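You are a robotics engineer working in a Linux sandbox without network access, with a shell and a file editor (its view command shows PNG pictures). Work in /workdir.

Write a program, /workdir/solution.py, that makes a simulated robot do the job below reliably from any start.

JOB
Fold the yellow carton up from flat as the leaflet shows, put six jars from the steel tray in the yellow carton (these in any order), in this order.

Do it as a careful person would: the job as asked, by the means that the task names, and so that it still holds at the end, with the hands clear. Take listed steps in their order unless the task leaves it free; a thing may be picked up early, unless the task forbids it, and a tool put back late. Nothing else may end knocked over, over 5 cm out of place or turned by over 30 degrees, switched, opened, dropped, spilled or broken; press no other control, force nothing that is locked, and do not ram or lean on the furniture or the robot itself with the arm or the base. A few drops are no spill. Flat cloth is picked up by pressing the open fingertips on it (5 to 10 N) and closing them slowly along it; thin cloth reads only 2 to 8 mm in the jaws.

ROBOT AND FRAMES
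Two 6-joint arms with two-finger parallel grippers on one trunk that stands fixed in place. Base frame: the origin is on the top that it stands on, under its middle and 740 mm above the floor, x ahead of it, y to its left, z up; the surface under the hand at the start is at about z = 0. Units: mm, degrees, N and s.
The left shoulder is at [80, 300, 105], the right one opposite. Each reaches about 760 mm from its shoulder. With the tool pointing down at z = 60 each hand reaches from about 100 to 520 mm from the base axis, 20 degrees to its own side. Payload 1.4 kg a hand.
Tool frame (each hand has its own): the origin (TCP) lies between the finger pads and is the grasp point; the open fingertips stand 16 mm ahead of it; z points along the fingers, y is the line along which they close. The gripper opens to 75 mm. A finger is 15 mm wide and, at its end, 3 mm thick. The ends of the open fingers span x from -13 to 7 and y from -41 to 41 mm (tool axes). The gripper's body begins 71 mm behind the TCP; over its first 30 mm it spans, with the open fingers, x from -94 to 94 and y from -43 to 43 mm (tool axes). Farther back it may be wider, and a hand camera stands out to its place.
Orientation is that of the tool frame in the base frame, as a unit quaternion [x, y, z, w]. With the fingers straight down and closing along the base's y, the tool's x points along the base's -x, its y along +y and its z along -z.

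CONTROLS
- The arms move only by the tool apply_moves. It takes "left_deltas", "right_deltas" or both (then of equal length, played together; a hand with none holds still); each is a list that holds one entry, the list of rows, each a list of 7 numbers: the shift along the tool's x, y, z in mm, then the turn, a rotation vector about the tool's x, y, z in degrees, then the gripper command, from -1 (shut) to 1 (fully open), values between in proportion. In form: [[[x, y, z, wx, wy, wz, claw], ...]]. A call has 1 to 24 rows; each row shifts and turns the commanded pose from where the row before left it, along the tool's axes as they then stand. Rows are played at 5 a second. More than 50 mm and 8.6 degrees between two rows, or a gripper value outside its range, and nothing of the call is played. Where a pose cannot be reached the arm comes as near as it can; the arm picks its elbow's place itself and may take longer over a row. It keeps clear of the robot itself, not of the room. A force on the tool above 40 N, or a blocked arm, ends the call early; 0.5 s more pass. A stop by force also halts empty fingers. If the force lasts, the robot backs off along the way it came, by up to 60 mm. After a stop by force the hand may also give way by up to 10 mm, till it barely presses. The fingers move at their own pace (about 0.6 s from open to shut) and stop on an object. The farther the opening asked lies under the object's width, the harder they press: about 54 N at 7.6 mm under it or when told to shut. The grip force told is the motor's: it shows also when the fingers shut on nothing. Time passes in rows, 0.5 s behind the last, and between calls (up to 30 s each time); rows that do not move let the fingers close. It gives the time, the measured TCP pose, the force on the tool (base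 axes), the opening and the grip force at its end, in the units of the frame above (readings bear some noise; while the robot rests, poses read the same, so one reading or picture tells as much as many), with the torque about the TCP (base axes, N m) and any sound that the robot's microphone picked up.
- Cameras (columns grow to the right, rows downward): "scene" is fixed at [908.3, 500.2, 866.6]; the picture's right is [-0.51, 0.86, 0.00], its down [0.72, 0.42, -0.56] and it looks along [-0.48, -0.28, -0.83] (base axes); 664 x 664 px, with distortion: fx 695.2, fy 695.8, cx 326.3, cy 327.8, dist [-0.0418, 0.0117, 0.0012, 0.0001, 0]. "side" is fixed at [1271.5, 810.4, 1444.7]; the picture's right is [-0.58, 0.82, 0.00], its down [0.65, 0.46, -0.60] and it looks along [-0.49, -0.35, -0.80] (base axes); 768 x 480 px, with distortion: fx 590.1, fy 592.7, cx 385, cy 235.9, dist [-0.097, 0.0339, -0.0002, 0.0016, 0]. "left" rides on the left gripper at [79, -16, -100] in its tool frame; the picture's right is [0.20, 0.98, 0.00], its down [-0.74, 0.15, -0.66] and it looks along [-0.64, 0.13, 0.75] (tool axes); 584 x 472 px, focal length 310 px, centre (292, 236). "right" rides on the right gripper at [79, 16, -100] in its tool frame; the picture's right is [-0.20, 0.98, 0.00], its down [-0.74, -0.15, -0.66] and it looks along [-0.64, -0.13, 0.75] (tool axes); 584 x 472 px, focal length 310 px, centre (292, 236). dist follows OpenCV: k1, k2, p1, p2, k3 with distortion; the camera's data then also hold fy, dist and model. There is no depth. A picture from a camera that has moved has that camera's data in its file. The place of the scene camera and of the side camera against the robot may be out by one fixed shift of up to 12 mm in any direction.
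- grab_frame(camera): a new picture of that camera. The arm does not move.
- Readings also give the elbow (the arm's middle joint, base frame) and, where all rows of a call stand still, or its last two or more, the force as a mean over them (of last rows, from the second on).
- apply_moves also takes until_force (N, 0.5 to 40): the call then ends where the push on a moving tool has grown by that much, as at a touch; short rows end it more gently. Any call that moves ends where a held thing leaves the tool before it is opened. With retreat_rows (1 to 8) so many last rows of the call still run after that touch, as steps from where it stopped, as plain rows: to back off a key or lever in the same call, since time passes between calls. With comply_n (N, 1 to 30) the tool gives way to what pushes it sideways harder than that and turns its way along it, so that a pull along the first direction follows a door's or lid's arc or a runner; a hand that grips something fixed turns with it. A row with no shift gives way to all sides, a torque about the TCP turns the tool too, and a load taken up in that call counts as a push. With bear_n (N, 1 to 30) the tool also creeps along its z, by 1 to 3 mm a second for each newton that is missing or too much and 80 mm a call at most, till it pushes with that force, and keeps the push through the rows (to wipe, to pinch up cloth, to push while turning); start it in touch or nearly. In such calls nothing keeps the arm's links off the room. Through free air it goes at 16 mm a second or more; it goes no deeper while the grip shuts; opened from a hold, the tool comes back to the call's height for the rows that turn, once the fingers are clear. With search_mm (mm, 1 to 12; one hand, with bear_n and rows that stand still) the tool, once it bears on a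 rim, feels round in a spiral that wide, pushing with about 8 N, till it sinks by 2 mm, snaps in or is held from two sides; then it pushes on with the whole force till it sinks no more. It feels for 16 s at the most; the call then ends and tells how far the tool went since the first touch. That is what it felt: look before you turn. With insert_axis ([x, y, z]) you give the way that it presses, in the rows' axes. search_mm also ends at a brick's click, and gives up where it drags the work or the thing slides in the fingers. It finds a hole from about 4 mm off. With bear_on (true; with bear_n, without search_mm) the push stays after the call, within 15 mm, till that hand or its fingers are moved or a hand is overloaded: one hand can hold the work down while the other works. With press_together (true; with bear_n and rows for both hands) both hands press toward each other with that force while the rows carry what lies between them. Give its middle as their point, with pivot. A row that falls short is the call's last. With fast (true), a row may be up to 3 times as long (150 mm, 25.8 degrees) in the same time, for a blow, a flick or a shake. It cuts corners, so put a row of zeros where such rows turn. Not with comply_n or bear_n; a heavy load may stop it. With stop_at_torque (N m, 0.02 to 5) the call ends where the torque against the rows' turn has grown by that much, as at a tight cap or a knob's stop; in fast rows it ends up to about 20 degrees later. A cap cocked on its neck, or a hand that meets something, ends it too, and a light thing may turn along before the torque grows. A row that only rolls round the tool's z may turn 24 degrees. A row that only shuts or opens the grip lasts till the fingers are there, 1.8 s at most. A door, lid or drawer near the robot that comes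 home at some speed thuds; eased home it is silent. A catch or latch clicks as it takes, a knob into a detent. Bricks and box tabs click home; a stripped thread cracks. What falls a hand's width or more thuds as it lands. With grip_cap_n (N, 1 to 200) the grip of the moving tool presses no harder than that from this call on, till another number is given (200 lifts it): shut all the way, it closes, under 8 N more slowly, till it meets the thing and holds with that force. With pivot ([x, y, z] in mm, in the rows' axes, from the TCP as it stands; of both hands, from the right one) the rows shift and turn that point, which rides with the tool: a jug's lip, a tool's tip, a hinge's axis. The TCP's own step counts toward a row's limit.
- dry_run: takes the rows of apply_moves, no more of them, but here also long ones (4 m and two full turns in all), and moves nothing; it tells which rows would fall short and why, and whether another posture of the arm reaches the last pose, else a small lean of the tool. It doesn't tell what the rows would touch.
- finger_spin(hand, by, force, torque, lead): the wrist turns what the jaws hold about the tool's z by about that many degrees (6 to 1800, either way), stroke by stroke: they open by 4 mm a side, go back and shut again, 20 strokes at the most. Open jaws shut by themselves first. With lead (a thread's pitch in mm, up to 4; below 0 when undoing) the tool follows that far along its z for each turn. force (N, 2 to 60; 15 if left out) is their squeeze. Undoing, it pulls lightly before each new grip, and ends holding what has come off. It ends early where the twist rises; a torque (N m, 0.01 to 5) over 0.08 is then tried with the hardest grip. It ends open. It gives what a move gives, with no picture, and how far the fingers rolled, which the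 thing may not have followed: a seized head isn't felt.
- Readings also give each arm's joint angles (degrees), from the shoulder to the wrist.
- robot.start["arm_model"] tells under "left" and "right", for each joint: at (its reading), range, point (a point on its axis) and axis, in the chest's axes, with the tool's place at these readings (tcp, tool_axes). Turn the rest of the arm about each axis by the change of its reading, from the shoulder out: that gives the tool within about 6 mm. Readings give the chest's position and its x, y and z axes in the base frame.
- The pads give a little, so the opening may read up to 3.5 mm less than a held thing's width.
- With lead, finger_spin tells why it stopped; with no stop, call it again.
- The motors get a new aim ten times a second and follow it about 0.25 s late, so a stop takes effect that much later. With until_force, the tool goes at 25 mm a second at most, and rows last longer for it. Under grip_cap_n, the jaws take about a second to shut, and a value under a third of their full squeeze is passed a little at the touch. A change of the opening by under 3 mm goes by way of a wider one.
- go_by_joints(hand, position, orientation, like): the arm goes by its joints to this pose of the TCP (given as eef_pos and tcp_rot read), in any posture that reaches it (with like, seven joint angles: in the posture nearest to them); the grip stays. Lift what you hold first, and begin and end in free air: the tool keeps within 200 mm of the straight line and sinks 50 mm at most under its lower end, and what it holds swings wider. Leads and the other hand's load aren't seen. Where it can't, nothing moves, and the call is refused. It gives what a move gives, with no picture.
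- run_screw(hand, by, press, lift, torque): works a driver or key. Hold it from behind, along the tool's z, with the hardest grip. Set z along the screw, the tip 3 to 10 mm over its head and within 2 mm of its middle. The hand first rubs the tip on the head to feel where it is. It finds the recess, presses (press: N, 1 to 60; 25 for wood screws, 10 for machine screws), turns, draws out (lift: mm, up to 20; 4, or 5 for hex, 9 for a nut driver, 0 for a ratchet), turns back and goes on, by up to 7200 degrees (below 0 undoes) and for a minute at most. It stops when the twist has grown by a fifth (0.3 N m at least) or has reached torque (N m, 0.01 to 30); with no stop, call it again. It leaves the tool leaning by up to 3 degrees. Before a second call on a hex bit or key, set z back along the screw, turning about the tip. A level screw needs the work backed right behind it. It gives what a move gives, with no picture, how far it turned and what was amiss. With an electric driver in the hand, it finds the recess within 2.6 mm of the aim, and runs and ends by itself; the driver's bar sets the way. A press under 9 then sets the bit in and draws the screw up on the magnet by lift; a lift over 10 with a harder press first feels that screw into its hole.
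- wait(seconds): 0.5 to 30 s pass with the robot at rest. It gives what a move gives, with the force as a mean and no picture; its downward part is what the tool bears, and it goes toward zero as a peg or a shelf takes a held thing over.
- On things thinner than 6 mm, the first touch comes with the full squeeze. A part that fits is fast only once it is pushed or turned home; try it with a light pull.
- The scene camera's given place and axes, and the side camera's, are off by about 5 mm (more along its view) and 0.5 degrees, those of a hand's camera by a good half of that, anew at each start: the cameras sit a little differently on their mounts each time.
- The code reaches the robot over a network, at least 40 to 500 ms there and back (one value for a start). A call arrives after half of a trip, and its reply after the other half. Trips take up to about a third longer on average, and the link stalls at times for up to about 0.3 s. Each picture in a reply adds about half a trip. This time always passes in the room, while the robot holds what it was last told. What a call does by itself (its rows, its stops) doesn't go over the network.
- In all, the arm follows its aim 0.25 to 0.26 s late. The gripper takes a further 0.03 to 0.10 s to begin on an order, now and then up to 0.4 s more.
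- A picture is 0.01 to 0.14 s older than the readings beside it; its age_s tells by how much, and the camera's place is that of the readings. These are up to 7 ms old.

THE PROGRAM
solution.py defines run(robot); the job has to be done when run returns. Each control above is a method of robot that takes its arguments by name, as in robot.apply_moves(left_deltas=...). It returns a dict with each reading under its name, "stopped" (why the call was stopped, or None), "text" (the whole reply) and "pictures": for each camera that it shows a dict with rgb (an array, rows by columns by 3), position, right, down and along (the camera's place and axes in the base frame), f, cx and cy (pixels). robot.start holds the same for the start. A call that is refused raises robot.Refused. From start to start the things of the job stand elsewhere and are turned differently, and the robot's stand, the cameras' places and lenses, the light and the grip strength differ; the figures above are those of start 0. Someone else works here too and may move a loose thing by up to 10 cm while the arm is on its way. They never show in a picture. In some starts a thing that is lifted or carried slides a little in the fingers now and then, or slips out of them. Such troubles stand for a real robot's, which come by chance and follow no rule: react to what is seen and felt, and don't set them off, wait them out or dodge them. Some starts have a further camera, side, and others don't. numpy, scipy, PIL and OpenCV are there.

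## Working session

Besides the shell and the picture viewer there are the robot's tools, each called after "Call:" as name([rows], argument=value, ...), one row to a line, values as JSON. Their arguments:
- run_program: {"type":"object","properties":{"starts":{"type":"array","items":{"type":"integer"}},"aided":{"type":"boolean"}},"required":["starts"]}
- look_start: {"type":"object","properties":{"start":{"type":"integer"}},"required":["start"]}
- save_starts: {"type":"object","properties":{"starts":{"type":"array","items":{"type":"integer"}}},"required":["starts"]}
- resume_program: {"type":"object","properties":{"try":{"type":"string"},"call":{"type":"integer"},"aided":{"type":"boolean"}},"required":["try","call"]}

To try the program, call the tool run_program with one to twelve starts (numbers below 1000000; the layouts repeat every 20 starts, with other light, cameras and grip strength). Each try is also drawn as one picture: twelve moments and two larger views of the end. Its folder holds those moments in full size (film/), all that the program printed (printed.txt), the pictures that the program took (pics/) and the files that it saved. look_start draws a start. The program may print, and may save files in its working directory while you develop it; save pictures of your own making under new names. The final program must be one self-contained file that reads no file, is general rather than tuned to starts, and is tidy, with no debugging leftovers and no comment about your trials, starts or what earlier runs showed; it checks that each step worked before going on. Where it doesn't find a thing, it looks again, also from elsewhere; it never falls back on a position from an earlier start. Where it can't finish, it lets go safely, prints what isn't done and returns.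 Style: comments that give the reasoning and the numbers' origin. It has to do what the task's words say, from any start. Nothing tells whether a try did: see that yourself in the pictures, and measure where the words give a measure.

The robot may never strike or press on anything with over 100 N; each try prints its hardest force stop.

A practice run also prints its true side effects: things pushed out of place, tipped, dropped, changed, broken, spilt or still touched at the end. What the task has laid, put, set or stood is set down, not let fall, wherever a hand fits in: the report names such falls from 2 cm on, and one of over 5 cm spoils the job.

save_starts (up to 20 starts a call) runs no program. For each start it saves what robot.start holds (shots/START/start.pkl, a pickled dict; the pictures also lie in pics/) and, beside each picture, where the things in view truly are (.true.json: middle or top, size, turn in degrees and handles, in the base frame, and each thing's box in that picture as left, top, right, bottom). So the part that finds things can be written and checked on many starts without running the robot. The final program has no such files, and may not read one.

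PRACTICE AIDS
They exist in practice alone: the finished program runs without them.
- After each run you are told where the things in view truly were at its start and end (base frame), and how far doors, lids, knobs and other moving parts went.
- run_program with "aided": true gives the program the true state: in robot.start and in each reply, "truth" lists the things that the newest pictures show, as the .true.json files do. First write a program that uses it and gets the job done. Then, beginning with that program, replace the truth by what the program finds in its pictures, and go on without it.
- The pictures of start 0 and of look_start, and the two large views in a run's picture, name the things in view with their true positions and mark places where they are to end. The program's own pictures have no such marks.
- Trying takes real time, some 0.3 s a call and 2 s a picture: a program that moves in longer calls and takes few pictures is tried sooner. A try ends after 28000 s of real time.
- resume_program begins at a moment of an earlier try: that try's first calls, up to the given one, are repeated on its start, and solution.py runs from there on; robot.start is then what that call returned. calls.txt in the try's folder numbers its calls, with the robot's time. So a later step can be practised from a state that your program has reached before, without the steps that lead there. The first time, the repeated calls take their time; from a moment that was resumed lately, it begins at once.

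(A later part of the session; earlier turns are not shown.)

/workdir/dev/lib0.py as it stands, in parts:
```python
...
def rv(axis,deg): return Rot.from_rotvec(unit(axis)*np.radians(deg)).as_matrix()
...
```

```bash
cd /workdir; pip list 2>/dev/null | head -30; which gcc g++ cc; python3 -c "
import cv2, numpy as np
d='runs/002_start0/pics/'
ims=[cv2.imread(d+n) for n in ['004_left.png','006_left.png','009_left.png','011_left.png']]
cv2.imwrite('v/a.png',np.vstack([np.hstack(ims[:2]),np.hstack(ims[2:])]))
print(cv2.imread('runs/002_start0/film/05_6s.png').shape, cv2.imread('runs/002_start0/film.png').shape)
"; grep -n "^{'name" runs/002_start0/printed.txt | cut -c1-150
```

```text
(400, 640, 3) (1000, 1280, 3)
27:{'name': 'yellow carton', 'centre': [294.0, 211.0, 2.0], 'size': [261.0, 183.0, 3.0], 'yaw': -158.0, 'tilt': 0, 'foot_top_z': [0.0, 3.0]}
28:{'name': 'jar', 'centre': [773.0, 209.0, 54.0], 'size': [52.0, 52.0, 100.0], 'yaw': -154.0, 'tilt': 0, 'foot_top_z': [4.0, 104.0]}
29:{'name': 'jar', 'centre': [687.0, 199.0, 54.0], 'size': [52.0, 52.0, 100.0], 'yaw': -170.0, 'tilt': 0, 'foot_top_z': [4.0, 104.0]}
30:{'name': 'jar', 'centre': [763.0, 296.0, 54.0], 'size': [52.0, 52.0, 100.0], 'yaw': -162.0, 'tilt': 0, 'foot_top_z': [4.0, 104.0]}
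31:{'name': 'jar', 'centre': [677.0, 286.0, 54.0], 'size': [52.0, 52.0, 100.0], 'yaw': -179.0, 'tilt': 0, 'foot_top_z': [4.0, 104.0]}
32:{'name': 'jar', 'centre': [697.0, 112.0, 54.0], 'size': [52.0, 52.0, 100.0], 'yaw': -165.0, 'tilt': 0, 'foot_top_z': [4.0, 104.0]}
33:{'name': 'jar', 'centre': [783.0, 122.0, 54.0], 'size': [52.0, 52.0, 100.0], 'yaw': 173.0, 'tilt': 0, 'foot_top_z': [4.0, 104.0]}
34:{'name': 'yellow carton left outer wall', 'centre': [440.0, 270.0, 2.0], 'moves': 'turns', 'axis': [0.38, -0.93, 0.0], 'pivot': [415.0, 260.0, 2.0]
35:{'name': 'yellow carton left wall top', 'centre': [467.0, 281.0, 2.0], 'moves': 'turns', 'axis': [0.38, -0.93, 0.0], 'pivot': [464.0, 280.0, 2.0], 
36:{'name': 'yellow carton left front ear', 'centre': [407.0, 382.0, 2.0], 'handles': [[443.0, 393.0, 2.0]], 'moves': 'turns', 'axis': [0.38, -0.93, 0
37:{'name': 'yellow carton left inner wall', 'centre': [495.0, 292.0, 2.0], 'handles': [[512.0, 299.0, 2.0]], 'moves': 'turns', 'axis': [0.38, -0.93, 
38:{'name': 'yellow carton front wall', 'centre': [249.0, 320.0, 2.0], 'moves': 'turns', 'axis': [0.93, 0.38, 0.0], 'pivot': [259.0, 295.0, 2.0], 'now
39:{'name': 'leaflet', 'centre': [344.0, -99.0, 133.0], 'size': [420.0, 193.0, 265.0], 'yaw': -178.0, 'tilt': 0, 'foot_top_z': [0.0, 265.0]}
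40:{'name': 'yellow carton left back ear', 'centre': [495.0, 166.0, 2.0], 'handles': [[528.0, 184.0, 2.0]], 'moves': 'turns', 'axis': [0.38, -0.93, 0.
41:{'name': 'yellow carton back wall', 'centre': [338.0, 101.0, 2.0], 'moves': 'turns', 'axis': [-0.93, -0.38, 0.0], 'pivot': [328.0, 126.0, 2.0], 'no
42:{'name': 'yellow carton right outer wall', 'centre': [148.0, 151.0, 2.0], 'moves': 'turns', 'axis': [-0.38, 0.93, 0.0], 'pivot': [173.0, 161.0, 2.0
48:{'name': 'yellow carton', 'centre': [294.0, 211.0, 2.0], 'size': [261.0, 183.0, 3.0], 'yaw': -158.0, 'tilt': 0, 'foot_top_z': [0.0, 3.0]}
49:{'name': 'jar', 'centre': [773.0, 209.0, 54.0], 'size': [52.0, 52.0, 100.0], 'yaw': -154.0, 'tilt': 0, 'foot_top_z': [4.0, 104.0]}
50:{'name': 'jar', 'centre': [687.0, 199.0, 54.0], 'size': [52.0, 52.0, 100.0], 'yaw': -170.0, 'tilt': 0, 'foot_top_z': [4.0, 104.0]}
51:{'name': 'jar', 'centre': [763.0, 296.0, 54.0], 'size': [52.0, 52.0, 100.0], 'yaw': -162.0, 'tilt': 0, 'foot_top_z': [4.0, 104.0]}
52:{'name': 'jar', 'centre': [677.0, 286.0, 54.0], 'size': [52.0, 52.0, 100.0], 'yaw': -179.0, 'tilt': 0, 'foot_top_z': [4.0, 104.0]}
53:{'name': 'jar', 'centre': [697.0, 112.0, 54.0], 'size': [52.0, 52.0, 100.0], 'yaw': -165.0, 'tilt': 0, 'foot_top_z': [4.0, 104.0]}
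54:{'name': 'jar', 'centre': [783.0, 122.0, 54.0], 'size': [52.0, 52.0, 100.0], 'yaw': 173.0, 'tilt': 0, 'foot_top_z': [4.0, 104.0]}
55:{'name': 'yellow carton left outer wall', 'centre': [440.0, 270.0, 2.0], 'moves': 'turns', 'axis': [0.38, -0.93, 0.0], 'pivot': [415.0, 260.0, 2.0]
56:{'name': 'yellow carton left wall top', 'centre': [467.0, 281.0, 2.0], 'moves': 'turns', 'axis': [0.38, -0.93, 0.0], 'pivot': [464.0, 280.0, 2.0], 
57:{'name': 'yellow carton left front ear', 'centre': [407.0, 382.0, 2.0], 'handles': [[443.0, 393.0, 2.0]], 'moves': 'turns', 'axis': [0.38, -0.93, 0
58:{'name': 'yellow carton left inner wall', 'centre': [495.0, 292.0, 2.0], 'handles': [[512.0, 299.0, 2.0]], 'moves': 'turns', 'axis': [0.38, -0.93, 
59:{'name': 'yellow carton front wall', 'centre': [249.0, 320.0, 2.0], 'moves': 'turns', 'axis': [0.93, 0.38, 0.0], 'pivot': [259.0, 295.0, 2.0], 'now
60:{'name': 'leaflet', 'centre': [344.0, -99.0, 133.0], 'size': [420.0, 193.0, 265.0], 'yaw': -178.0, 'tilt': 0, 'foot_top_z': [0.0, 265.0]}
61:{'name': 'yellow carton left back ear', 'centre': [495.0, 166.0, 2.0], 'handles': [[528.0, 184.0, 2.0]], 'moves': 'turns', 'axis': [0.38, -0.93, 0.
62:{'name': 'yellow carton back wall', 'centre': [338.0, 101.0, 2.0], 'moves': 'turns', 'axis': [-0.93, -0.38, 0.0], 'pivot': [328.0, 126.0, 2.0], 'no
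63:{'name': 'yellow carton right outer wall', 'centre': [148.0, 151.0, 2.0], 'moves': 'turns', 'axis': [-0.38, 0.93, 0.0], 'pivot': [173.0, 161.0, 2.0which: no gcc in (/usr/local/sbin:/usr/local/bin:/usr/sbin:/usr/bin:/sbin:/bin)
which: no g++ in (/usr/local/sbin:/usr/local/bin:/usr/sbin:/usr/bin:/sbin:/bin)
which: no cc in (/usr/local/sbin:/usr/local/bin:/usr/sbin:/usr/bin:/sbin:/bin)
```

View /workdir/v/a.png

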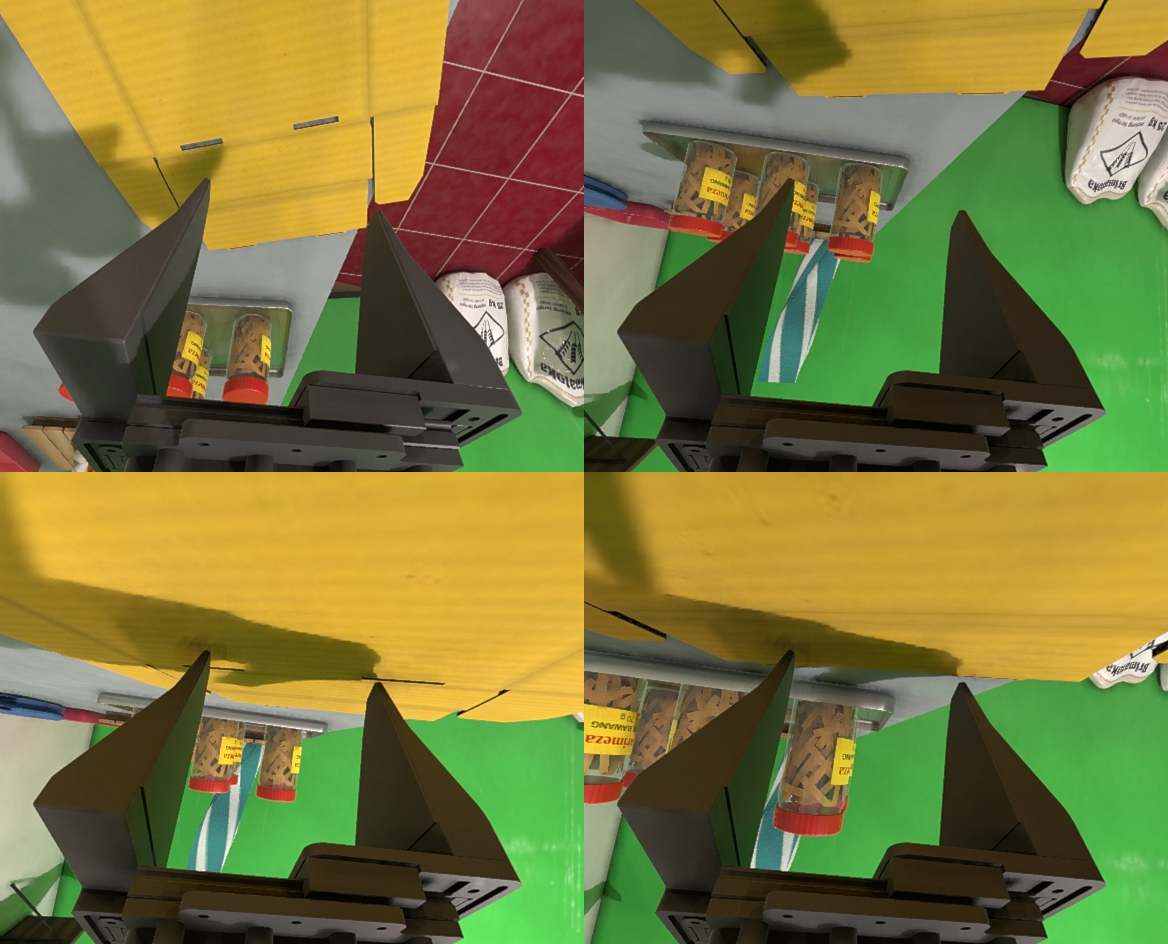

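View /workdir/runs/002_start0/film.png

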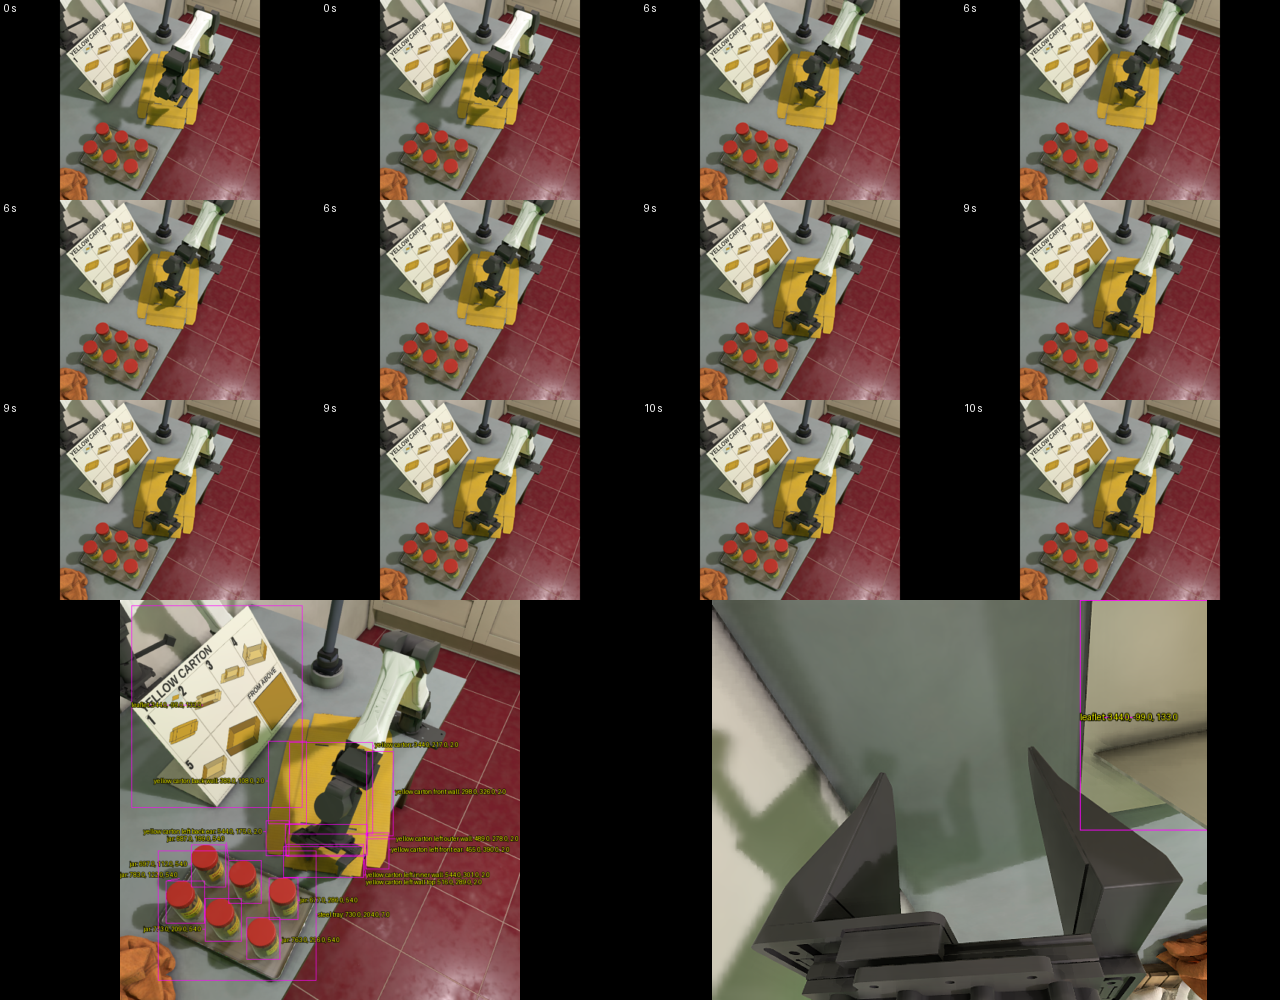

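```bash
cd /workdir; cat > dev/k.py <<'EOF'
import pickle, numpy as np, sys
sys.path.insert(0,'dev')
from lib0 import *
np.set_printoptions(precision=3)
for s in (0,1,9):
    d=pickle.load(open(f'shots/{s}/start.pkl','rb')); m=d['arm_model']['left']
    idx=[0,1,3,4,5,6]
    at=np.array(m['at'])[idx]; P=np.array(m['point'])[idx]+[0,0,105]; A=np.array(m['axis'])[idx]; tcp=np.array(m['tcp'])+[0,0,105]; R0=np.array(m['tool_axes']).T
    def fk(q,full=False):
        R=np.eye(3); t=np.zeros(3); out=[]
        for i in range(6):
            out.append((R@P[i]+t,R@A[i]))
            Ri=rv(A[i],q[i]-at[i]); t=t+R@(P[i]-Ri@P[i]); R=R@Ri
        return (R@tcp+t,R@R0,out) if full else (R@tcp+t,R@R0)
    p,R,o=fk([0,0,90,90,90,0],True)
    print(p,R); 
    for x in o: print(x)
    if s==0:
        print(fk([-1.6,27.2,102.4,9.6,89,-1])[0], fk([11,-4.7,142.1,2,97.1,8.5])[0])
EOF
python3 dev/k.py; python3 -c "
import cv2, numpy as np, pickle
o=[]
for s,box in ((9,(250,60,460,270)),(12,(220,100,430,310)),(6,(320,90,530,300)),(19,(230,90,440,300))):
    im=pickle.load(open(f'shots/{s}/start.pkl','rb'))['pictures']['scene']['rgb'][box[1]:box[3],box[0]:box[2],::-1]
    im=(255*(im/255.)**0.6).astype(np.uint8)
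    o.append(cv2.resize(im,(525,525),interpolation=cv2.INTER_CUBIC))
cv2.imwrite('v/a.png',np.vstack([np.hstack(o[:2]),np.hstack(o[2:])]))
"
```

```text
[280.974 300.028 188.755] [[-1.  0.  0.]
 [ 0.  1.  0.]
 [-0.  0. -1.]]
(array([ 60. , 300. ,  64.1]), array([ 0.,  0., -1.]))
(array([ 80.001, 299.936, 105.   ]), array([0., 1., 0.]))
(array([ 80.022, 300.023, 369.028]), array([0., 1., 0.]))
(array([324.913, 299.939, 429.097]), array([0., 1., 0.]))
(array([364.42 , 299.998, 355.081]), array([ 1., -0.,  0.]))
(array([324.927, 299.991, 319.774]), array([-0., -0.,  1.]))
[551.336 311.591  19.371] [388.074 250.62   18.131]
[280.987 299.984 188.739] [[-1.  0.  0.]
 [ 0.  1.  0.]
 [-0.  0. -1.]]
(array([ 60. , 300. ,  64.1]), array([ 0.,  0., -1.]))
(array([ 80.001, 299.943, 105.   ]), array([-0.,  1.,  0.]))
(array([ 79.979, 299.953, 368.985]), array([-0.,  1., -0.]))
(array([324.988, 299.956, 428.989]), array([-0.,  1., -0.]))
(array([364.494, 300.03 , 355.02 ]), array([1., 0., 0.]))
(array([325.061, 300.029, 319.775]), array([-0., -0.,  1.]))
[280.977 300.016 188.672] [[-1. -0.  0.]
 [-0.  1. -0.]
 [-0. -0. -1.]]
(array([ 60. , 300. ,  64.1]), array([ 0.,  0., -1.]))
(array([ 80.001, 299.936, 105.   ]), array([-0.,  1.,  0.]))
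(array([ 79.975, 300.01 , 369.007]), array([-0.,  1., -0.]))
(array([325.006, 300.017, 428.96 ]), array([-0.,  1., -0.]))
(array([364.479, 299.975, 354.977]), array([1., 0., 0.]))
(array([325.014, 300.011, 319.735]), array([-0.,  0.,  1.]))
```

View /workdir/v/a.png

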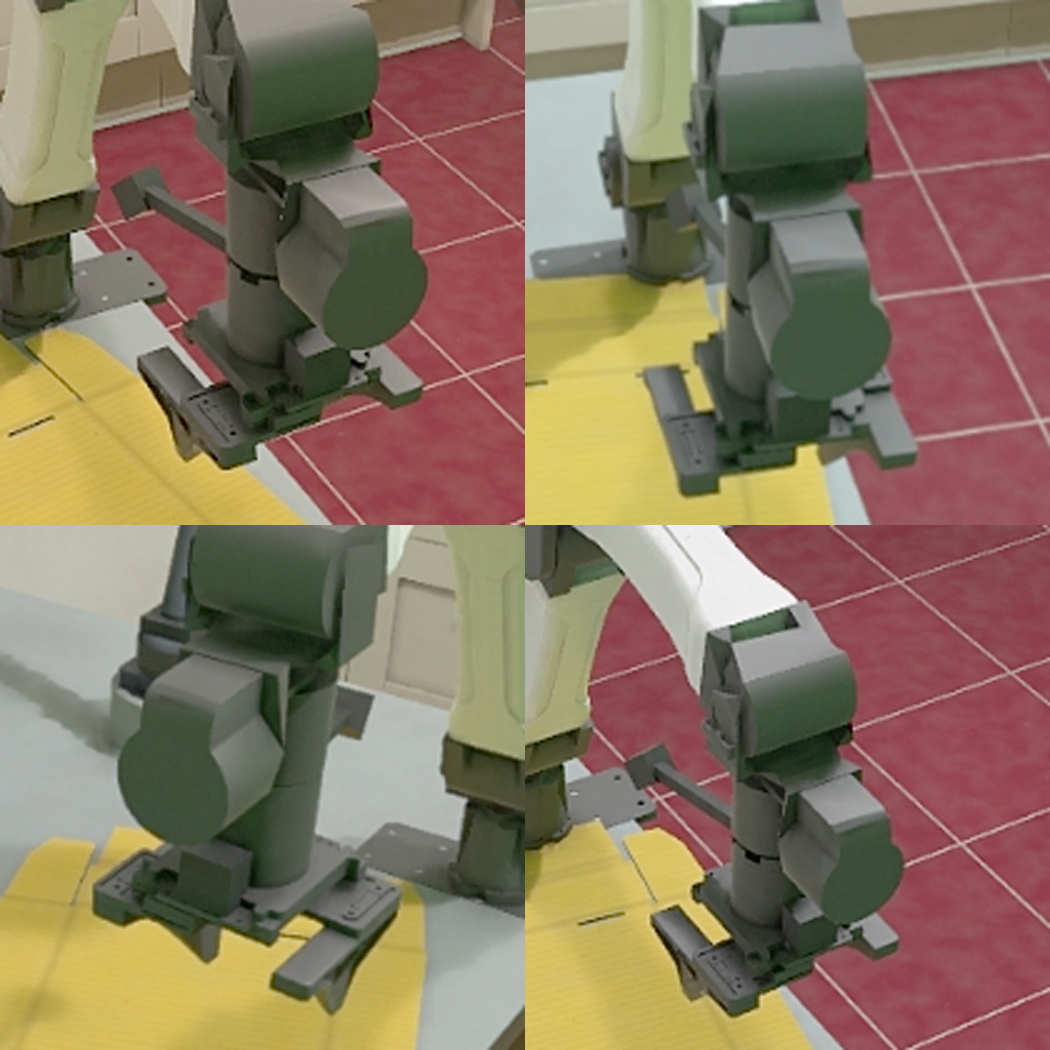

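```bash
cd /workdir; cat > dev/lib0.py <<'EOF'
import numpy as np, cv2, json, time, pickle, os
from scipy.spatial.transform import Rotation as Rot
np.set_printoptions(precision=1, suppress=True, linewidth=200)
def unit(v):
    v=np.asarray(v,float); return v/np.linalg.norm(v)
def rv(axis,deg): return cv2.Rodrigues(unit(axis)*np.radians(deg))[0]
def rvec(R): return np.degrees(Rot.from_matrix(R).as_rotvec())
def rmat(w): return cv2.Rodrigues(np.radians(np.asarray(w,float)))[0]
DOWN=np.diag([-1.,1,-1])
X,Y,Z=np.eye(3)
BASE=np.array([60.,300,0])
QLO=np.array([-148,-88,2,-88,2,-118.]); QHI=np.array([173,118,175,88,178,118.])
FORE=np.hypot(245,60); FA=np.degrees(np.arctan2(60,245)); W2T=np.array([44,0,166.3])
def fk(q,full=False):
    R1=rv(Z,-q[0]); s=BASE+R1@[20,0,105]
    R2=R1@rv(Y,q[1]); e=s+R2@[0,0,264]
    R3=R2@rv(Y,q[2]-90); j4=e+R3@[245,0,60]
    R4=R3@rv(Y,q[3]-90); w=j4+R4@[0,0,-74]
    R5=R4@rv(X,q[4]-90); R=R5@rv(Z,q[5])@DOWN
    p=w+R@W2T
    if full: return p,R,np.array([BASE,s,e,j4,w,w]),np.array([-Z,R1[:,1],R1[:,1],R1[:,1],R4[:,0],R5[:,2]])
    return p,R
def ik(p,R):
    w=p-R@W2T-BASE
    q1=-np.degrees(np.arctan2(w[1],w[0])); R1=rv(Z,-q1); z=R1.T@R[:,2]
    q5=90+np.degrees(np.arcsin(np.clip(z[1],-1,1))); th=np.degrees(np.arctan2(z[0],z[2]))%360
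    r=np.hypot(w[0],w[1])-20-74*np.sin(np.radians(th)); h=w[2]-105-74*np.cos(np.radians(th))
    c=(r*r+h*h-264**2-FORE**2)/(2*264*FORE)
    if abs(c)>1: return None
    b=np.arccos(c); q2=np.degrees(np.arctan2(r,h)-np.arctan2(FORE*np.sin(b),264+FORE*np.cos(b))); q3=np.degrees(b)+FA
    M=(R1@rv(Y,th-180)@rv(X,q5-90)).T@R@DOWN
    return np.array([q1,q2,q3,th-q2-q3,q5,np.degrees(np.arctan2(M[1,0],M[0,0]))])
def margin(q): return -99 if q is None else float(min((q-QLO).min(),(QHI-q).min(),q[2]-FA-12))
def tool(z,y):
    z=unit(z); y=unit(np.asarray(y,float)-z*np.dot(y,z)); return np.column_stack([np.cross(y,z),y,z])
LOG=None
def log(*a):
    global LOG
    if LOG is None: LOG=open('log.txt','a')
    print(*a,file=LOG,flush=True)
class Arm:
    def __init__(s,robot):
        s.r=robot; s.read(robot.start); s.shots=[]; s.n=0
        s.cp=s.p.copy(); s.cR=s.R.copy(); s.g=min(1,max(-1,s.gap/37.5-1))
    def read(s,o):
        s.last=o
        s.p=np.array(o['left_eef_pos'],float); s.q=np.array(o['left_joint angles'])[[0,1,3,4,5,6]]
        s.R=Rot.from_quat(o['left_tcp_rot']).as_matrix()
        s.f=np.array(o['left_contact_force']); s.gap=o['left_finger_gap']; s.truth={t['name'].replace('yellow carton','').strip():t for t in o.get('truth',[])}
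    def play(s,poses,**kw):
        for p,R,g in poses:
            m=margin(ik(p,R))
            if m<0.5: raise RuntimeError(f'unreachable {p} {ik(p,R)}')
        for i in range(0,len(poses),24):
            rows=[]
            for p,R,g in poses[i:i+24]:
                rows.append([float(x) for x in (*(s.cR.T@(p-s.cp)),*rvec(s.cR.T@R),g)]); s.cp,s.cR,s.g=np.array(p,float),R,g
            o=s.r.apply_moves(left_deltas=[rows],**kw); s.n+=1
            s.read(o)
            extra=[l for l in o['text'].split('\n') if not l.startswith(('left_','right_','chest','clock','left joints allow','right joints allow'))]
            if extra: log('   !',extra)
            if o['stopped']: break
        return o
    def line(s,p=None,R=None,g=None,step=30,astep=6,n=1,frm=None):
        p0,R0,g0=frm or (s.cp,s.cR,s.g)
        p=p0 if p is None else np.array(p,float); R=R0 if R is None else R; g=g0 if g is None else g
        w=rvec(R0.T@R); n=int(max(n,np.ceil(np.linalg.norm(p-p0)/step),np.ceil(np.linalg.norm(w)/astep)))
        return [(p0+(p-p0)*k/n,R0@rmat(w*k/n),g0+(g-g0)*k/n) for k in range(1,n+1)]
    def go(s,p=None,R=None,g=None,step=30,astep=6,n=1,**kw):
        return s.play(s.line(p,R,g,step,astep,n),**kw)
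    def goq(s,q,g=None,step=40,astep=8):
        q0=ik(s.cp,s.cR); q=np.array(q,float); g=s.g if g is None else g
        for n in range(1,200):
            P=[fk(q0+(q-q0)*k/n) for k in range(n+1)]
            if all(np.linalg.norm(a[0]-b[0])<step and np.linalg.norm(rvec(a[1].T@b[1]))<astep for a,b in zip(P,P[1:])): break
        return s.play([(p,R,g) for p,R in P[1:]])
    def shot(s,cam='left'):
        o=s.r.grab_frame(camera=cam); s.n+=1
        d=dict(cam=cam,n=s.n,pic=o['pictures'][cam],q=s.q,p=s.p,R=s.R,cp=s.cp,cR=s.cR,gap=s.gap,truth=o.get('truth'))
        s.shots.append(d); return d
    def save(s): pickle.dump(s.shots,open('shots.pkl','wb'))
    def ang(s):
        return ' '.join(f"{''.join(w[0] for w in k.split())}={t['now']:.0f}" for k,t in s.truth.items() if 'now' in t and abs(t['now'])>0.7)
    def rep(s,tag=''):
        c=s.truth.get('')
        log(s.n,tag,'p',s.p,'e',s.p-s.cp,'re',rvec(s.R@s.cR.T),'f',s.f,'gap',s.gap,'|',(c['centre'],c['yaw'],c['tilt']) if c else '',s.ang(),s.last['stopped'] or '')
EOF
cat > dev/k.py <<'EOF'
import sys; sys.path.insert(0,'dev')
from lib0 import *
for q in ([-1.6,27.2,102.4,9.6,89,-1],[11,-4.7,142.1,2,97.1,8.5],[30,20,100,40,60,70]):
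    p,R=fk(q); print(p,ik(p,R))
d=pickle.load(open('shots/0/start.pkl','rb')); m=d['arm_model']['left']
idx=[0,1,3,4,5,6]
at=np.array(m['at'])[idx]; P=np.array(m['point'])[idx]+[0,0,105]; A=np.array(m['axis'])[idx]; tcp=np.array(m['tcp'])+[0,0,105]; R0=np.array(m['tool_axes']).T
R=np.eye(3); t=np.zeros(3)
for i in range(6):
    Ri=rv(A[i],q[i]-at[i]); t=t+R@(P[i]-Ri@P[i]); R=R@Ri
print(R@tcp+t, rvec(R@R0@fk(q)[1].T))
# candidate views
rng=np.random.default_rng(0)
CAM=np.array([79,-16,-100.]); AL=unit([-0.64,0.13,0.75])
out=[]
while len(out)<22:
    q=rng.uniform([-30,-40,50,20,40,-110],[50,40,140,84,140,110])
    p,R=fk(q); c=p+R@CAM; a=R@AL; 
    if a[2]>-0.7 or not 90<p[2]<260 or p[1]<120 or p[0]>480 or p[0]<170: continue
    a=unit(a-0.25*R@np.array([-0.74,0.15,-0.66]))
    h=c-a*c[2]/a[2]
    if abs(h[0]-293)<150 and abs(h[1]-197)<80: out.append(q.round())
out.sort(key=lambda q:q[5]); print([list(map(int,q)) for q in out])
EOF
python3 dev/k.py
```

```text
[551.3 311.6  19.2] [ -1.6  27.2 102.4   9.6  89.   -1. ]
[388.  250.6  18. ] [ 11.   -4.7 142.1   2.   97.1   8.5]
[352.   -5.9  91.9] [ 30.  20. 100.  40.  60.  70.]
[352.   -5.9  92. ] [ 0. -0. -0.]
[[34, 13, 94, 77, 83, -56], [41, 14, 102, 61, 122, -34], [40, 1, 106, 82, 105, -9], [43, -7, 118, 71, 98, 1], [5, 3, 102, 75, 75, 13], [-22, -33, 134, 81, 63, 34], [-7, -21, 117, 77, 60, 47], [-18, 17, 100, 82, 41, 48], [-26, 10, 116, 63, 52, 49], [2, -3, 120, 53, 65, 54], [2, -2, 113, 47, 80, 60], [-29, 0, 128, 68, 49, 62], [-13, -24, 119, 79, 64, 64], [-27, 19, 121, 82, 44, 69], [-12, -36, 124, 82, 53, 79], [27, -10, 121, 69, 76, 93], [7, -1, 113, 62, 71, 97], [12, -29, 137, 65, 75, 102], [-18, -14, 116, 59, 42, 103], [-27, 5, 96, 79, 48, 103], [8, -21, 125, 73, 88, 105], [-21, 3, 106, 79, 57, 106]]
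```

```bash
cd /workdir; cat > mk.sh <<'EOF'
#!/bin/bash
cat "$@" > /workdir/solution.py
EOF
chmod +x mk.sh; cat > dev/e.py <<'EOF'
def run(robot):
    a=Arm(robot)
    Q=[[5, 3, 102, 75, 75, 13],[43, -7, 118, 71, 98, 1],[34, 13, 94, 77, 83, -56], [41, 14, 102, 61, 122, -34], [40, 1, 106, 82, 105, -9],   [-22, -33, 134, 81, 63, 34], [-7, -21, 117, 77, 60, 47], [-18, 17, 100, 82, 41, 48], [-26, 10, 116, 63, 52, 49], [2, -3, 120, 53, 65, 54], [2, -2, 113, 47, 80, 60],  [-13, -24, 119, 79, 64, 64],  [-12, -36, 124, 82, 53, 79], [27, -10, 121, 69, 76, 93], [7, -1, 113, 62, 71, 97], [12, -29, 137, 65, 75, 102], [-18, -14, 116, 59, 42, 103], [-27, 5, 96, 79, 48, 103], [8, -21, 125, 73, 88, 105], [-21, 3, 106, 79, 57, 106],[-25,-5,80,80,50,90],[10,-40,110,84,90,0],[5, 3, 102, 75, 75, 13]]
    for q in Q:
        a.goq(q); a.rep(); log('    dq',a.q-q); a.shot()
    a.goq([-50,0,90,60,90,0]); a.shot('scene'); a.shot('side')
    a.save()
EOF
./mk.sh dev/lib0.py dev/e.py
```

```text
(no output)
```

Call:
run_program(starts=[8], aided=true)

```text
start 8: the program ran to its end; ended at 47 s after 49 calls; force stops 0; side effects: none; picture: runs/003_start8/film.png
truly, at the start (base frame, mm): yellow carton middle [293.0, 197.0, 2.0], turned 179.0 degrees; jar middle [710.0, 294.0, 54.0], turned 161.0 degrees; yellow carton inside top [293.0, 193.0, 3.0], turned 179.0 degrees; jar middle [794.0, 275.0, 54.0], turned 178.0 degrees; jar middle [755.0, 104.0, 54.0], turned 153.0 degrees; jar middle [691.0, 208.0, 54.0], turned 170.0 degrees; jar middle [775.0, 189.0, 54.0], turned -174.0 degrees; jar middle [671.0, 123.0, 54.0], turned 175.0 degrees; yellow carton left front ear middle [464.0, 311.0, 2.0], turned to 0.0 degrees (shut 90.0, open 0.0); yellow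 carton front wall middle [295.0, 315.0, 2.0], turned to 0.0 degrees (shut 90.0, open 0.0); yellow carton left outer wall middle [450.0, 194.0, 2.0], turned to 0.0 degrees (shut 90.0, open 0.0); yellow carton left wall top middle [480.0, 194.0, 2.0], turned to 0.0 degrees (shut 90.0, open 0.0); leaflet middle [362.0, -116.0, 133.0], turned -178.0 degrees; yellow carton left inner wall middle [510.0, 193.0, 2.0], turned to 0.0 degrees (shut 90.0, open 0.0); yellow carton left back ear middle [460.0, 77.0, 2.0], turned to 0.0 degrees (shut 90.0, open 0.0); yellow carton back wall middle [291.0, 79.0, 2.0], turned to 0.0 degrees (shut 90.0, open 0.0)
truly, at the end (base frame, mm): yellow carton middle [293.0, 197.0, 2.0], turned 179.0 degrees; jar middle [710.0, 294.0, 54.0], turned 161.0 degrees; yellow carton inside top [293.0, 193.0, 3.0], turned 179.0 degrees; jar middle [794.0, 275.0, 54.0], turned 178.0 degrees; jar middle [755.0, 104.0, 54.0], turned 153.0 degrees; jar middle [691.0, 208.0, 54.0], turned 170.0 degrees; jar middle [775.0, 189.0, 54.0], turned -174.0 degrees; jar middle [671.0, 123.0, 54.0], turned 175.0 degrees; leaflet middle [362.0, -116.0, 133.0], turned -178.0 degrees; yellow carton front wall middle [295.0, 315.0, 2.0], turned to 0.0 degrees (shut 90.0, open 0.0); yellow carton right front ear middle [126.0, 317.0, 2.0], turned to 0.0 degrees (shut 90.0, open 0.0); yellow carton left front ear middle [464.0, 311.0, 2.0], turned to 0.0 degrees (shut 90.0, open 0.0); yellow carton left back ear middle [460.0, 77.0, 2.0], turned to 0.0 degrees (shut 90.0, open 0.0); yellow carton back wall middle [291.0, 79.0, 2.0], turned to 0.0 degrees (shut 90.0, open 0.0); yellow carton right outer wall middle [135.0, 200.0, 2.0], turned to 0.0 degrees (shut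 90.0, open 0.0)
truly, parts that move: yellow carton left front ear turns from 90 (shut) to 0 (open) degrees: 0 at the start, 0 to 0 on the way, 0 at the end; yellow carton front wall turns from 90 (shut) to 0 (open) degrees: 0 at the start, 0 to 0 on the way, 0 at the end; yellow carton left outer wall turns from 90 (shut) to 0 (open) degrees: 0 at the start, 0 to 0 on the way, 0 at the end; yellow carton left wall top turns from 90 (shut) to 0 (open) degrees: 0 at the start, 0 to 0 on the way, 0 at the end; yellow carton left inner wall turns from 90 (shut) to 0 (open) degrees: 0 at the start, 0 to 0 on the way, 0 at the end; yellow carton left back ear turns from 90 (shut) to 0 (open) degrees: 0 at the start, 0 to 0 on the way, 0 at the end; yellow carton back wall turns from 90 (shut) to 0 (open) degrees: 0 at the start, 0 to 0 on the way, 0 at the end; yellow carton right outer wall turns from 90 (shut) to 0 (open) degrees: 0 at the start, 0 to 0 on the way, 0 at the end
```

```bash
cd /workdir; cut -c1-110 runs/003_start8/log.txt | paste - - | sed 's/|.*dq/dq/' | cut -c1-170 | head -24; cat > dev/mont.py <<'EOF'
import sys, pickle, cv2, numpy as np
def mont(ims,cols,w,out='v/a.png'):
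    h=int(w*0.81); o=[]
    for im,t in ims:
        k=min(w/im.shape[1],h/im.shape[0]); r=cv2.resize(im,None,fx=k,fy=k,interpolation=cv2.INTER_AREA if k<1 else cv2.INTER_CUBIC)[:h,:w]
        c=np.zeros((h,w,3),np.uint8); c[:r.shape[0],:r.shape[1]]=r; cv2.putText(c,str(t),(3,16),0,0.55,(255,255,0),2); o.append(c)
    while len(o)%cols: o.append(np.zeros_like(o[0]))
    cv2.imwrite(out,np.vstack([np.hstack(o[i:i+cols]) for i in range(0,len(o),cols)]))
if __name__=='__main__':
    import glob
    d=sorted(glob.glob('runs/*'))[-1] if sys.argv[1]=='-' else glob.glob(f'runs/{sys.argv[1]}*')[0]
    S=pickle.load(open(d+'/shots.pkl','rb'))
    cols=int(sys.argv[2]); w=int(sys.argv[3]); sel=eval('np.r_['+sys.argv[4]+']') if len(sys.argv)>4 else range(len(S))
    ims=[]
    for i in sel:
        if i>=len(S): continue
        im=S[i]['pic']['rgb'][:,:,::-1]
        if S[i]['cam']=='scene' and len(sys.argv)>5:
            x0,y0,x1,y1=map(int,sys.argv[5].split(',')); im=im[y0:y1,x0:x1]
        ims.append((im,f"{i}:{S[i]['n']}"))
    mont(ims,cols,w)
EOF
python3 dev/mont.py - 5 290
```

```text
1  p [300.  227.4 131.6] e [2.4 1.  0.5] re [0.3 0.2 0.1] f [-4.5 -0.7 -3.4] gap 74.9 dq [-0.1  0.7 -0.9  0.4  0.3  0. ]
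3  p [211.8 189.1  97.8] e [ 0.7 -0.6 -0.3] re [0.1 0.6 0.4] f [ 3.  -2.2  2. ] gap 74.9 dq [-0.4  0.6 -0.4  0.2 -0.4  0. ]
5  p [309.3 151.1 105.1] e [ 0.2 -0.1 -1.7] re [-0.1 -0.2  0.3] f [-4.6  2.  -1.7] gap 74.9 dq [ 0.  -0.2  0.6 -0.7  0.   0.2]
7  p [361.5 182.3 106. ] e [ 0.2 -0.2  1.9] re [-0.6 -0.1  0.1] f [ 1.1 -1.   1.2] gap 74.9 dq [-0.2 -0.3 -0.2  0.1 -0.4 -0.1]
9  p [245.2 209.6 130.7] e [ 2.3 -1.8 -0.8] re [ 0.4 -0.1 -0.7] f [ 3.8 -3.5  1.8] gap 74.9 dq [ 0.4  0.6 -0.4 -0.2  0.4 -0.2]
11  p [175.9 241.9 128.9] e [ 1.2  0.6 -0.1] re [ 0.4 -0.3 -0.2] f [1.  1.9 3.1] gap 74.9 dq [ 0.4  0.  -0.2 -0.4  0.3  0.2]
13  p [238.9 211.  181. ] e [-3.5  0.5 -0.4] re [0.1 0.6 0. ] f [-4.1  1.5 -3.9] gap 74.9 dq [-0.2 -0.2  0.2  0.7  0.1 -0.3]
15  p [353.7 240.1 159.6] e [-2.1 -1.5  0.1] re [ 0.2  0.2 -0.2] f [-5.1 -3.7 -1.9] gap 74.9 dq [ 0.2 -0.3  0.4  0.   0.1  0.1]
17  p [335.8 289.9  92.8] e [ 2.  -0.6  1.1] re [-0.4  0.1 -0.2] f [-2.2 -3.3 -0.3] gap 74.9 dq [ 0.2  0.6 -0.8  0.6 -0.3 -0.1]
19  p [318.6 187.6 101.1] e [-0.3 -0.8  1.2] re [-0.   0.2 -0.1] f [1.9 1.5 0.6] gap 74.9 dq [ 0.2  0.  -0.3  0.4  0.   0.1]
21  p [381.1 222.4 117.4] e [-3.6  0.2  2.9] re [ 0.1  0.1 -0.1] f [-3.9  0.1 -1.7] gap 74.9 dq [ 0.  -0.7 -0.1  0.9  0.  -0.2]
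23  p [245.9 231.6 178.1] e [1.4 0.3 0.5] re [ 0.3 -0.3 -0.3] f [-1.2  0.3 -1.8] gap 74.9 dq [ 0.2  0.2 -0.3 -0.2  0.2 -0.1]
25  p [217.5 196.5 207.4] e [ 1.7  1.  -0.2] re [ 0.6 -0.4 -0. ] f [0.4 0.6 1.8] gap 74.9 dq [ 0.3  0.  -0.2 -0.5  0.6  0.2]
27  p [221.6 126.2 108.6] e [-2.8  2.9  0.1] re [0.1 0.3 0. ] f [-0.5  2.4  0.8] gap 74.9 dq [-0.3 -0.5  0.4  0.6  0.  -0.3]
29  p [336.7 172.  116.8] e [-2.5  2.4 -0.7] re [ 0.5  0.2 -0.5] f [ 0.1 -0.1  0.9] gap 74.9 dq [-0.3 -0.2  0.1  0.5  0.3 -0.8]
31  p [220.5 178.2  98.9] e [ 2.1 -1.6  2.4] re [-0.2 -0.1 -0.5] f [3.  1.8 0.6] gap 74.9 dq [ 0.3  0.5 -0.7  0.  -0.1 -0.1]
33  p [358.1 235.3 226.1] e [-3.4 -2.6 -1. ] re [ 0.2  0.3 -0.3] f [0.5 1.6 0.1] gap 74.9 dq [ 0.4 -0.6  0.5  0.4  0.4  0.1]
35  p [394.6 308.9 211.6] e [-2.  -2.   0.4] re [-0.2 -0.1 -0.1] f [-5.1 -4.7 -3.9] gap 74.9 dq [ 0.1 -0.5  0.6 -0.1 -0.2  0. ]
37  p [252.8 224.5 113.6] e [-0.   0.4  1. ] re [-0.2 -0.1 -0.2] f [3.7 0.3 3.6] gap 74.9 dq [-0.3 -0.1 -0.1  0.2 -0.2 -0.5]
39  p [358.1 278.6 153.1] e [ 0.4 -0.7 -2.2] re [ 0.3  0.1 -0.1] f [-3.8 -3.9 -2.1] gap 74.9 dq [ 0.2  0.   0.4 -0.6  0.2  0.1]
41  p [384.9 295.3 329.9] e [ 1.5 -0.4 -2.6] re [0.1 0.4 0.1] f [-2.2 -3.9 -6.1] gap 74.9 dq [ 0.3  0.2  0.3 -0.3  0.4  0.3]
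43  p [184.  279.2 215. ] e [0.1 1.  2.9] re [-0.  -0.2 -0.1] f [1.6 1.2 2.5] gap 74.9 dq [-0.7  0.1 -0.7  0.3 -0.4 -0.7]
45  p [295.  227.8 132.7] e [-2.6  1.4  1.6] re [ 0.1  0.4 -0.4] f [-0.1  0.7  2.3] gap 74.9 dq [-0.2 -0.2 -0.1  0.8  0.  -0.6]
```

View /workdir/v/a.png

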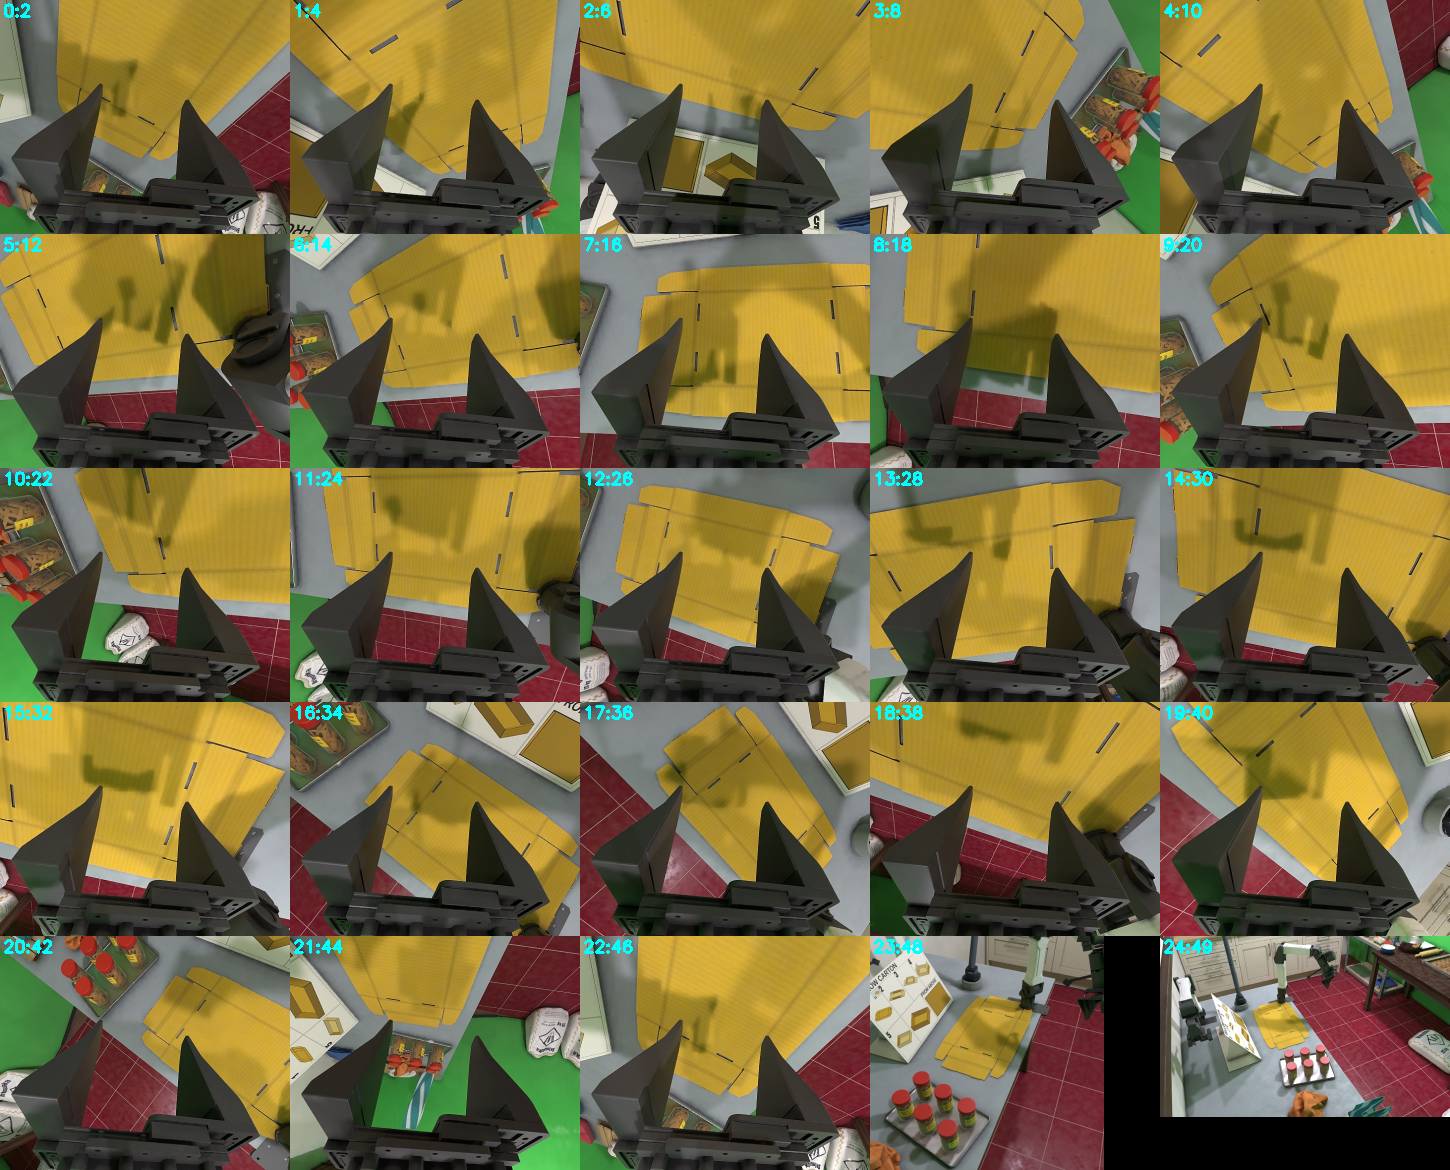

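```bash
cd /workdir; cat > dev/cal1.py <<'EOF'
import sys; sys.path.insert(0,'dev')
from lib0 import *
from mont import mont
from scipy.optimize import least_squares
from scipy import ndimage as ndi
S=pickle.load(open('runs/003_start8/shots.pkl','rb'))
CR=rv(Z,-1.0); CP=np.array([293,197,0.])
def camof(p): return np.array(p['position']),np.column_stack([p['right'],p['down'],p['along']])
def proj(P,c,R,p):
    d=(P-c)@R; return np.column_stack([p['cx']+p['f']*d[:,0]/d[:,2],p['cy']+p['f']*d[:,1]/d[:,2]]),d[:,2]
def ortho(p,c,R,k=2.5):
    u,v=np.meshgrid(np.arange(-270,270,1/k),np.arange(165,-165,-1/k))
    P=np.column_stack([u.ravel(),v.ravel(),np.full(u.size,3.)])@CR.T+CP
    uv,z=proj(P,c,R,p); uv[z<0]=-9
    return cv2.remap(p['rgb'][:,:,::-1],uv[:,0].reshape(u.shape).astype('f4'),uv[:,1].reshape(u.shape).astype('f4'),cv2.INTER_CUBIC)
if __name__=='__main__':
    o=[]
    for i in (7,12,13,17):
        p=S[i]['pic']; im=ortho(p,*camof(p),k=1.4)
        for u in (-242,-130.5,0,130.5,242): cv2.line(im,(int((u+270)*1.4),0),(int((u+270)*1.4),999),(255,0,0),1)
        for v in (-145,-91.5,91.5,145): cv2.line(im,(0,int((v+165)*1.4)),(999,int((v+165)*1.4)),(255,0,0),1)
        o.append(im)
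    cv2.imwrite('v/a.png',np.vstack([np.hstack(o[:2]),np.hstack(o[2:])]))
    p=S[0]['pic']; c,R=camof(p); print(S[0]['R'].T@(c-S[0]['p'])); np.set_printoptions(precision=4); print(S[0]['R'].T@R, {k:v for k,v in p.items() if k!='rgb'})
EOF
python3 dev/cal1.py
```

```text
[  78.3  -15.3 -100.2]
[[ 0.2039 -0.7405 -0.6404]
 [ 0.979   0.1574  0.1298]
 [ 0.0047 -0.6534  0.7569]] {'position': array([227.3, 227.6, 237.1]), 'right': array([-0.3429,  0.91  , -0.2332]), 'down': array([0.7268, 0.4143, 0.5479]), 'along': array([ 0.5952,  0.0185, -0.8033]), 'f': 309.8, 'cx': 292.0, 'cy': 236.0, 'age_s': 0.04}
```

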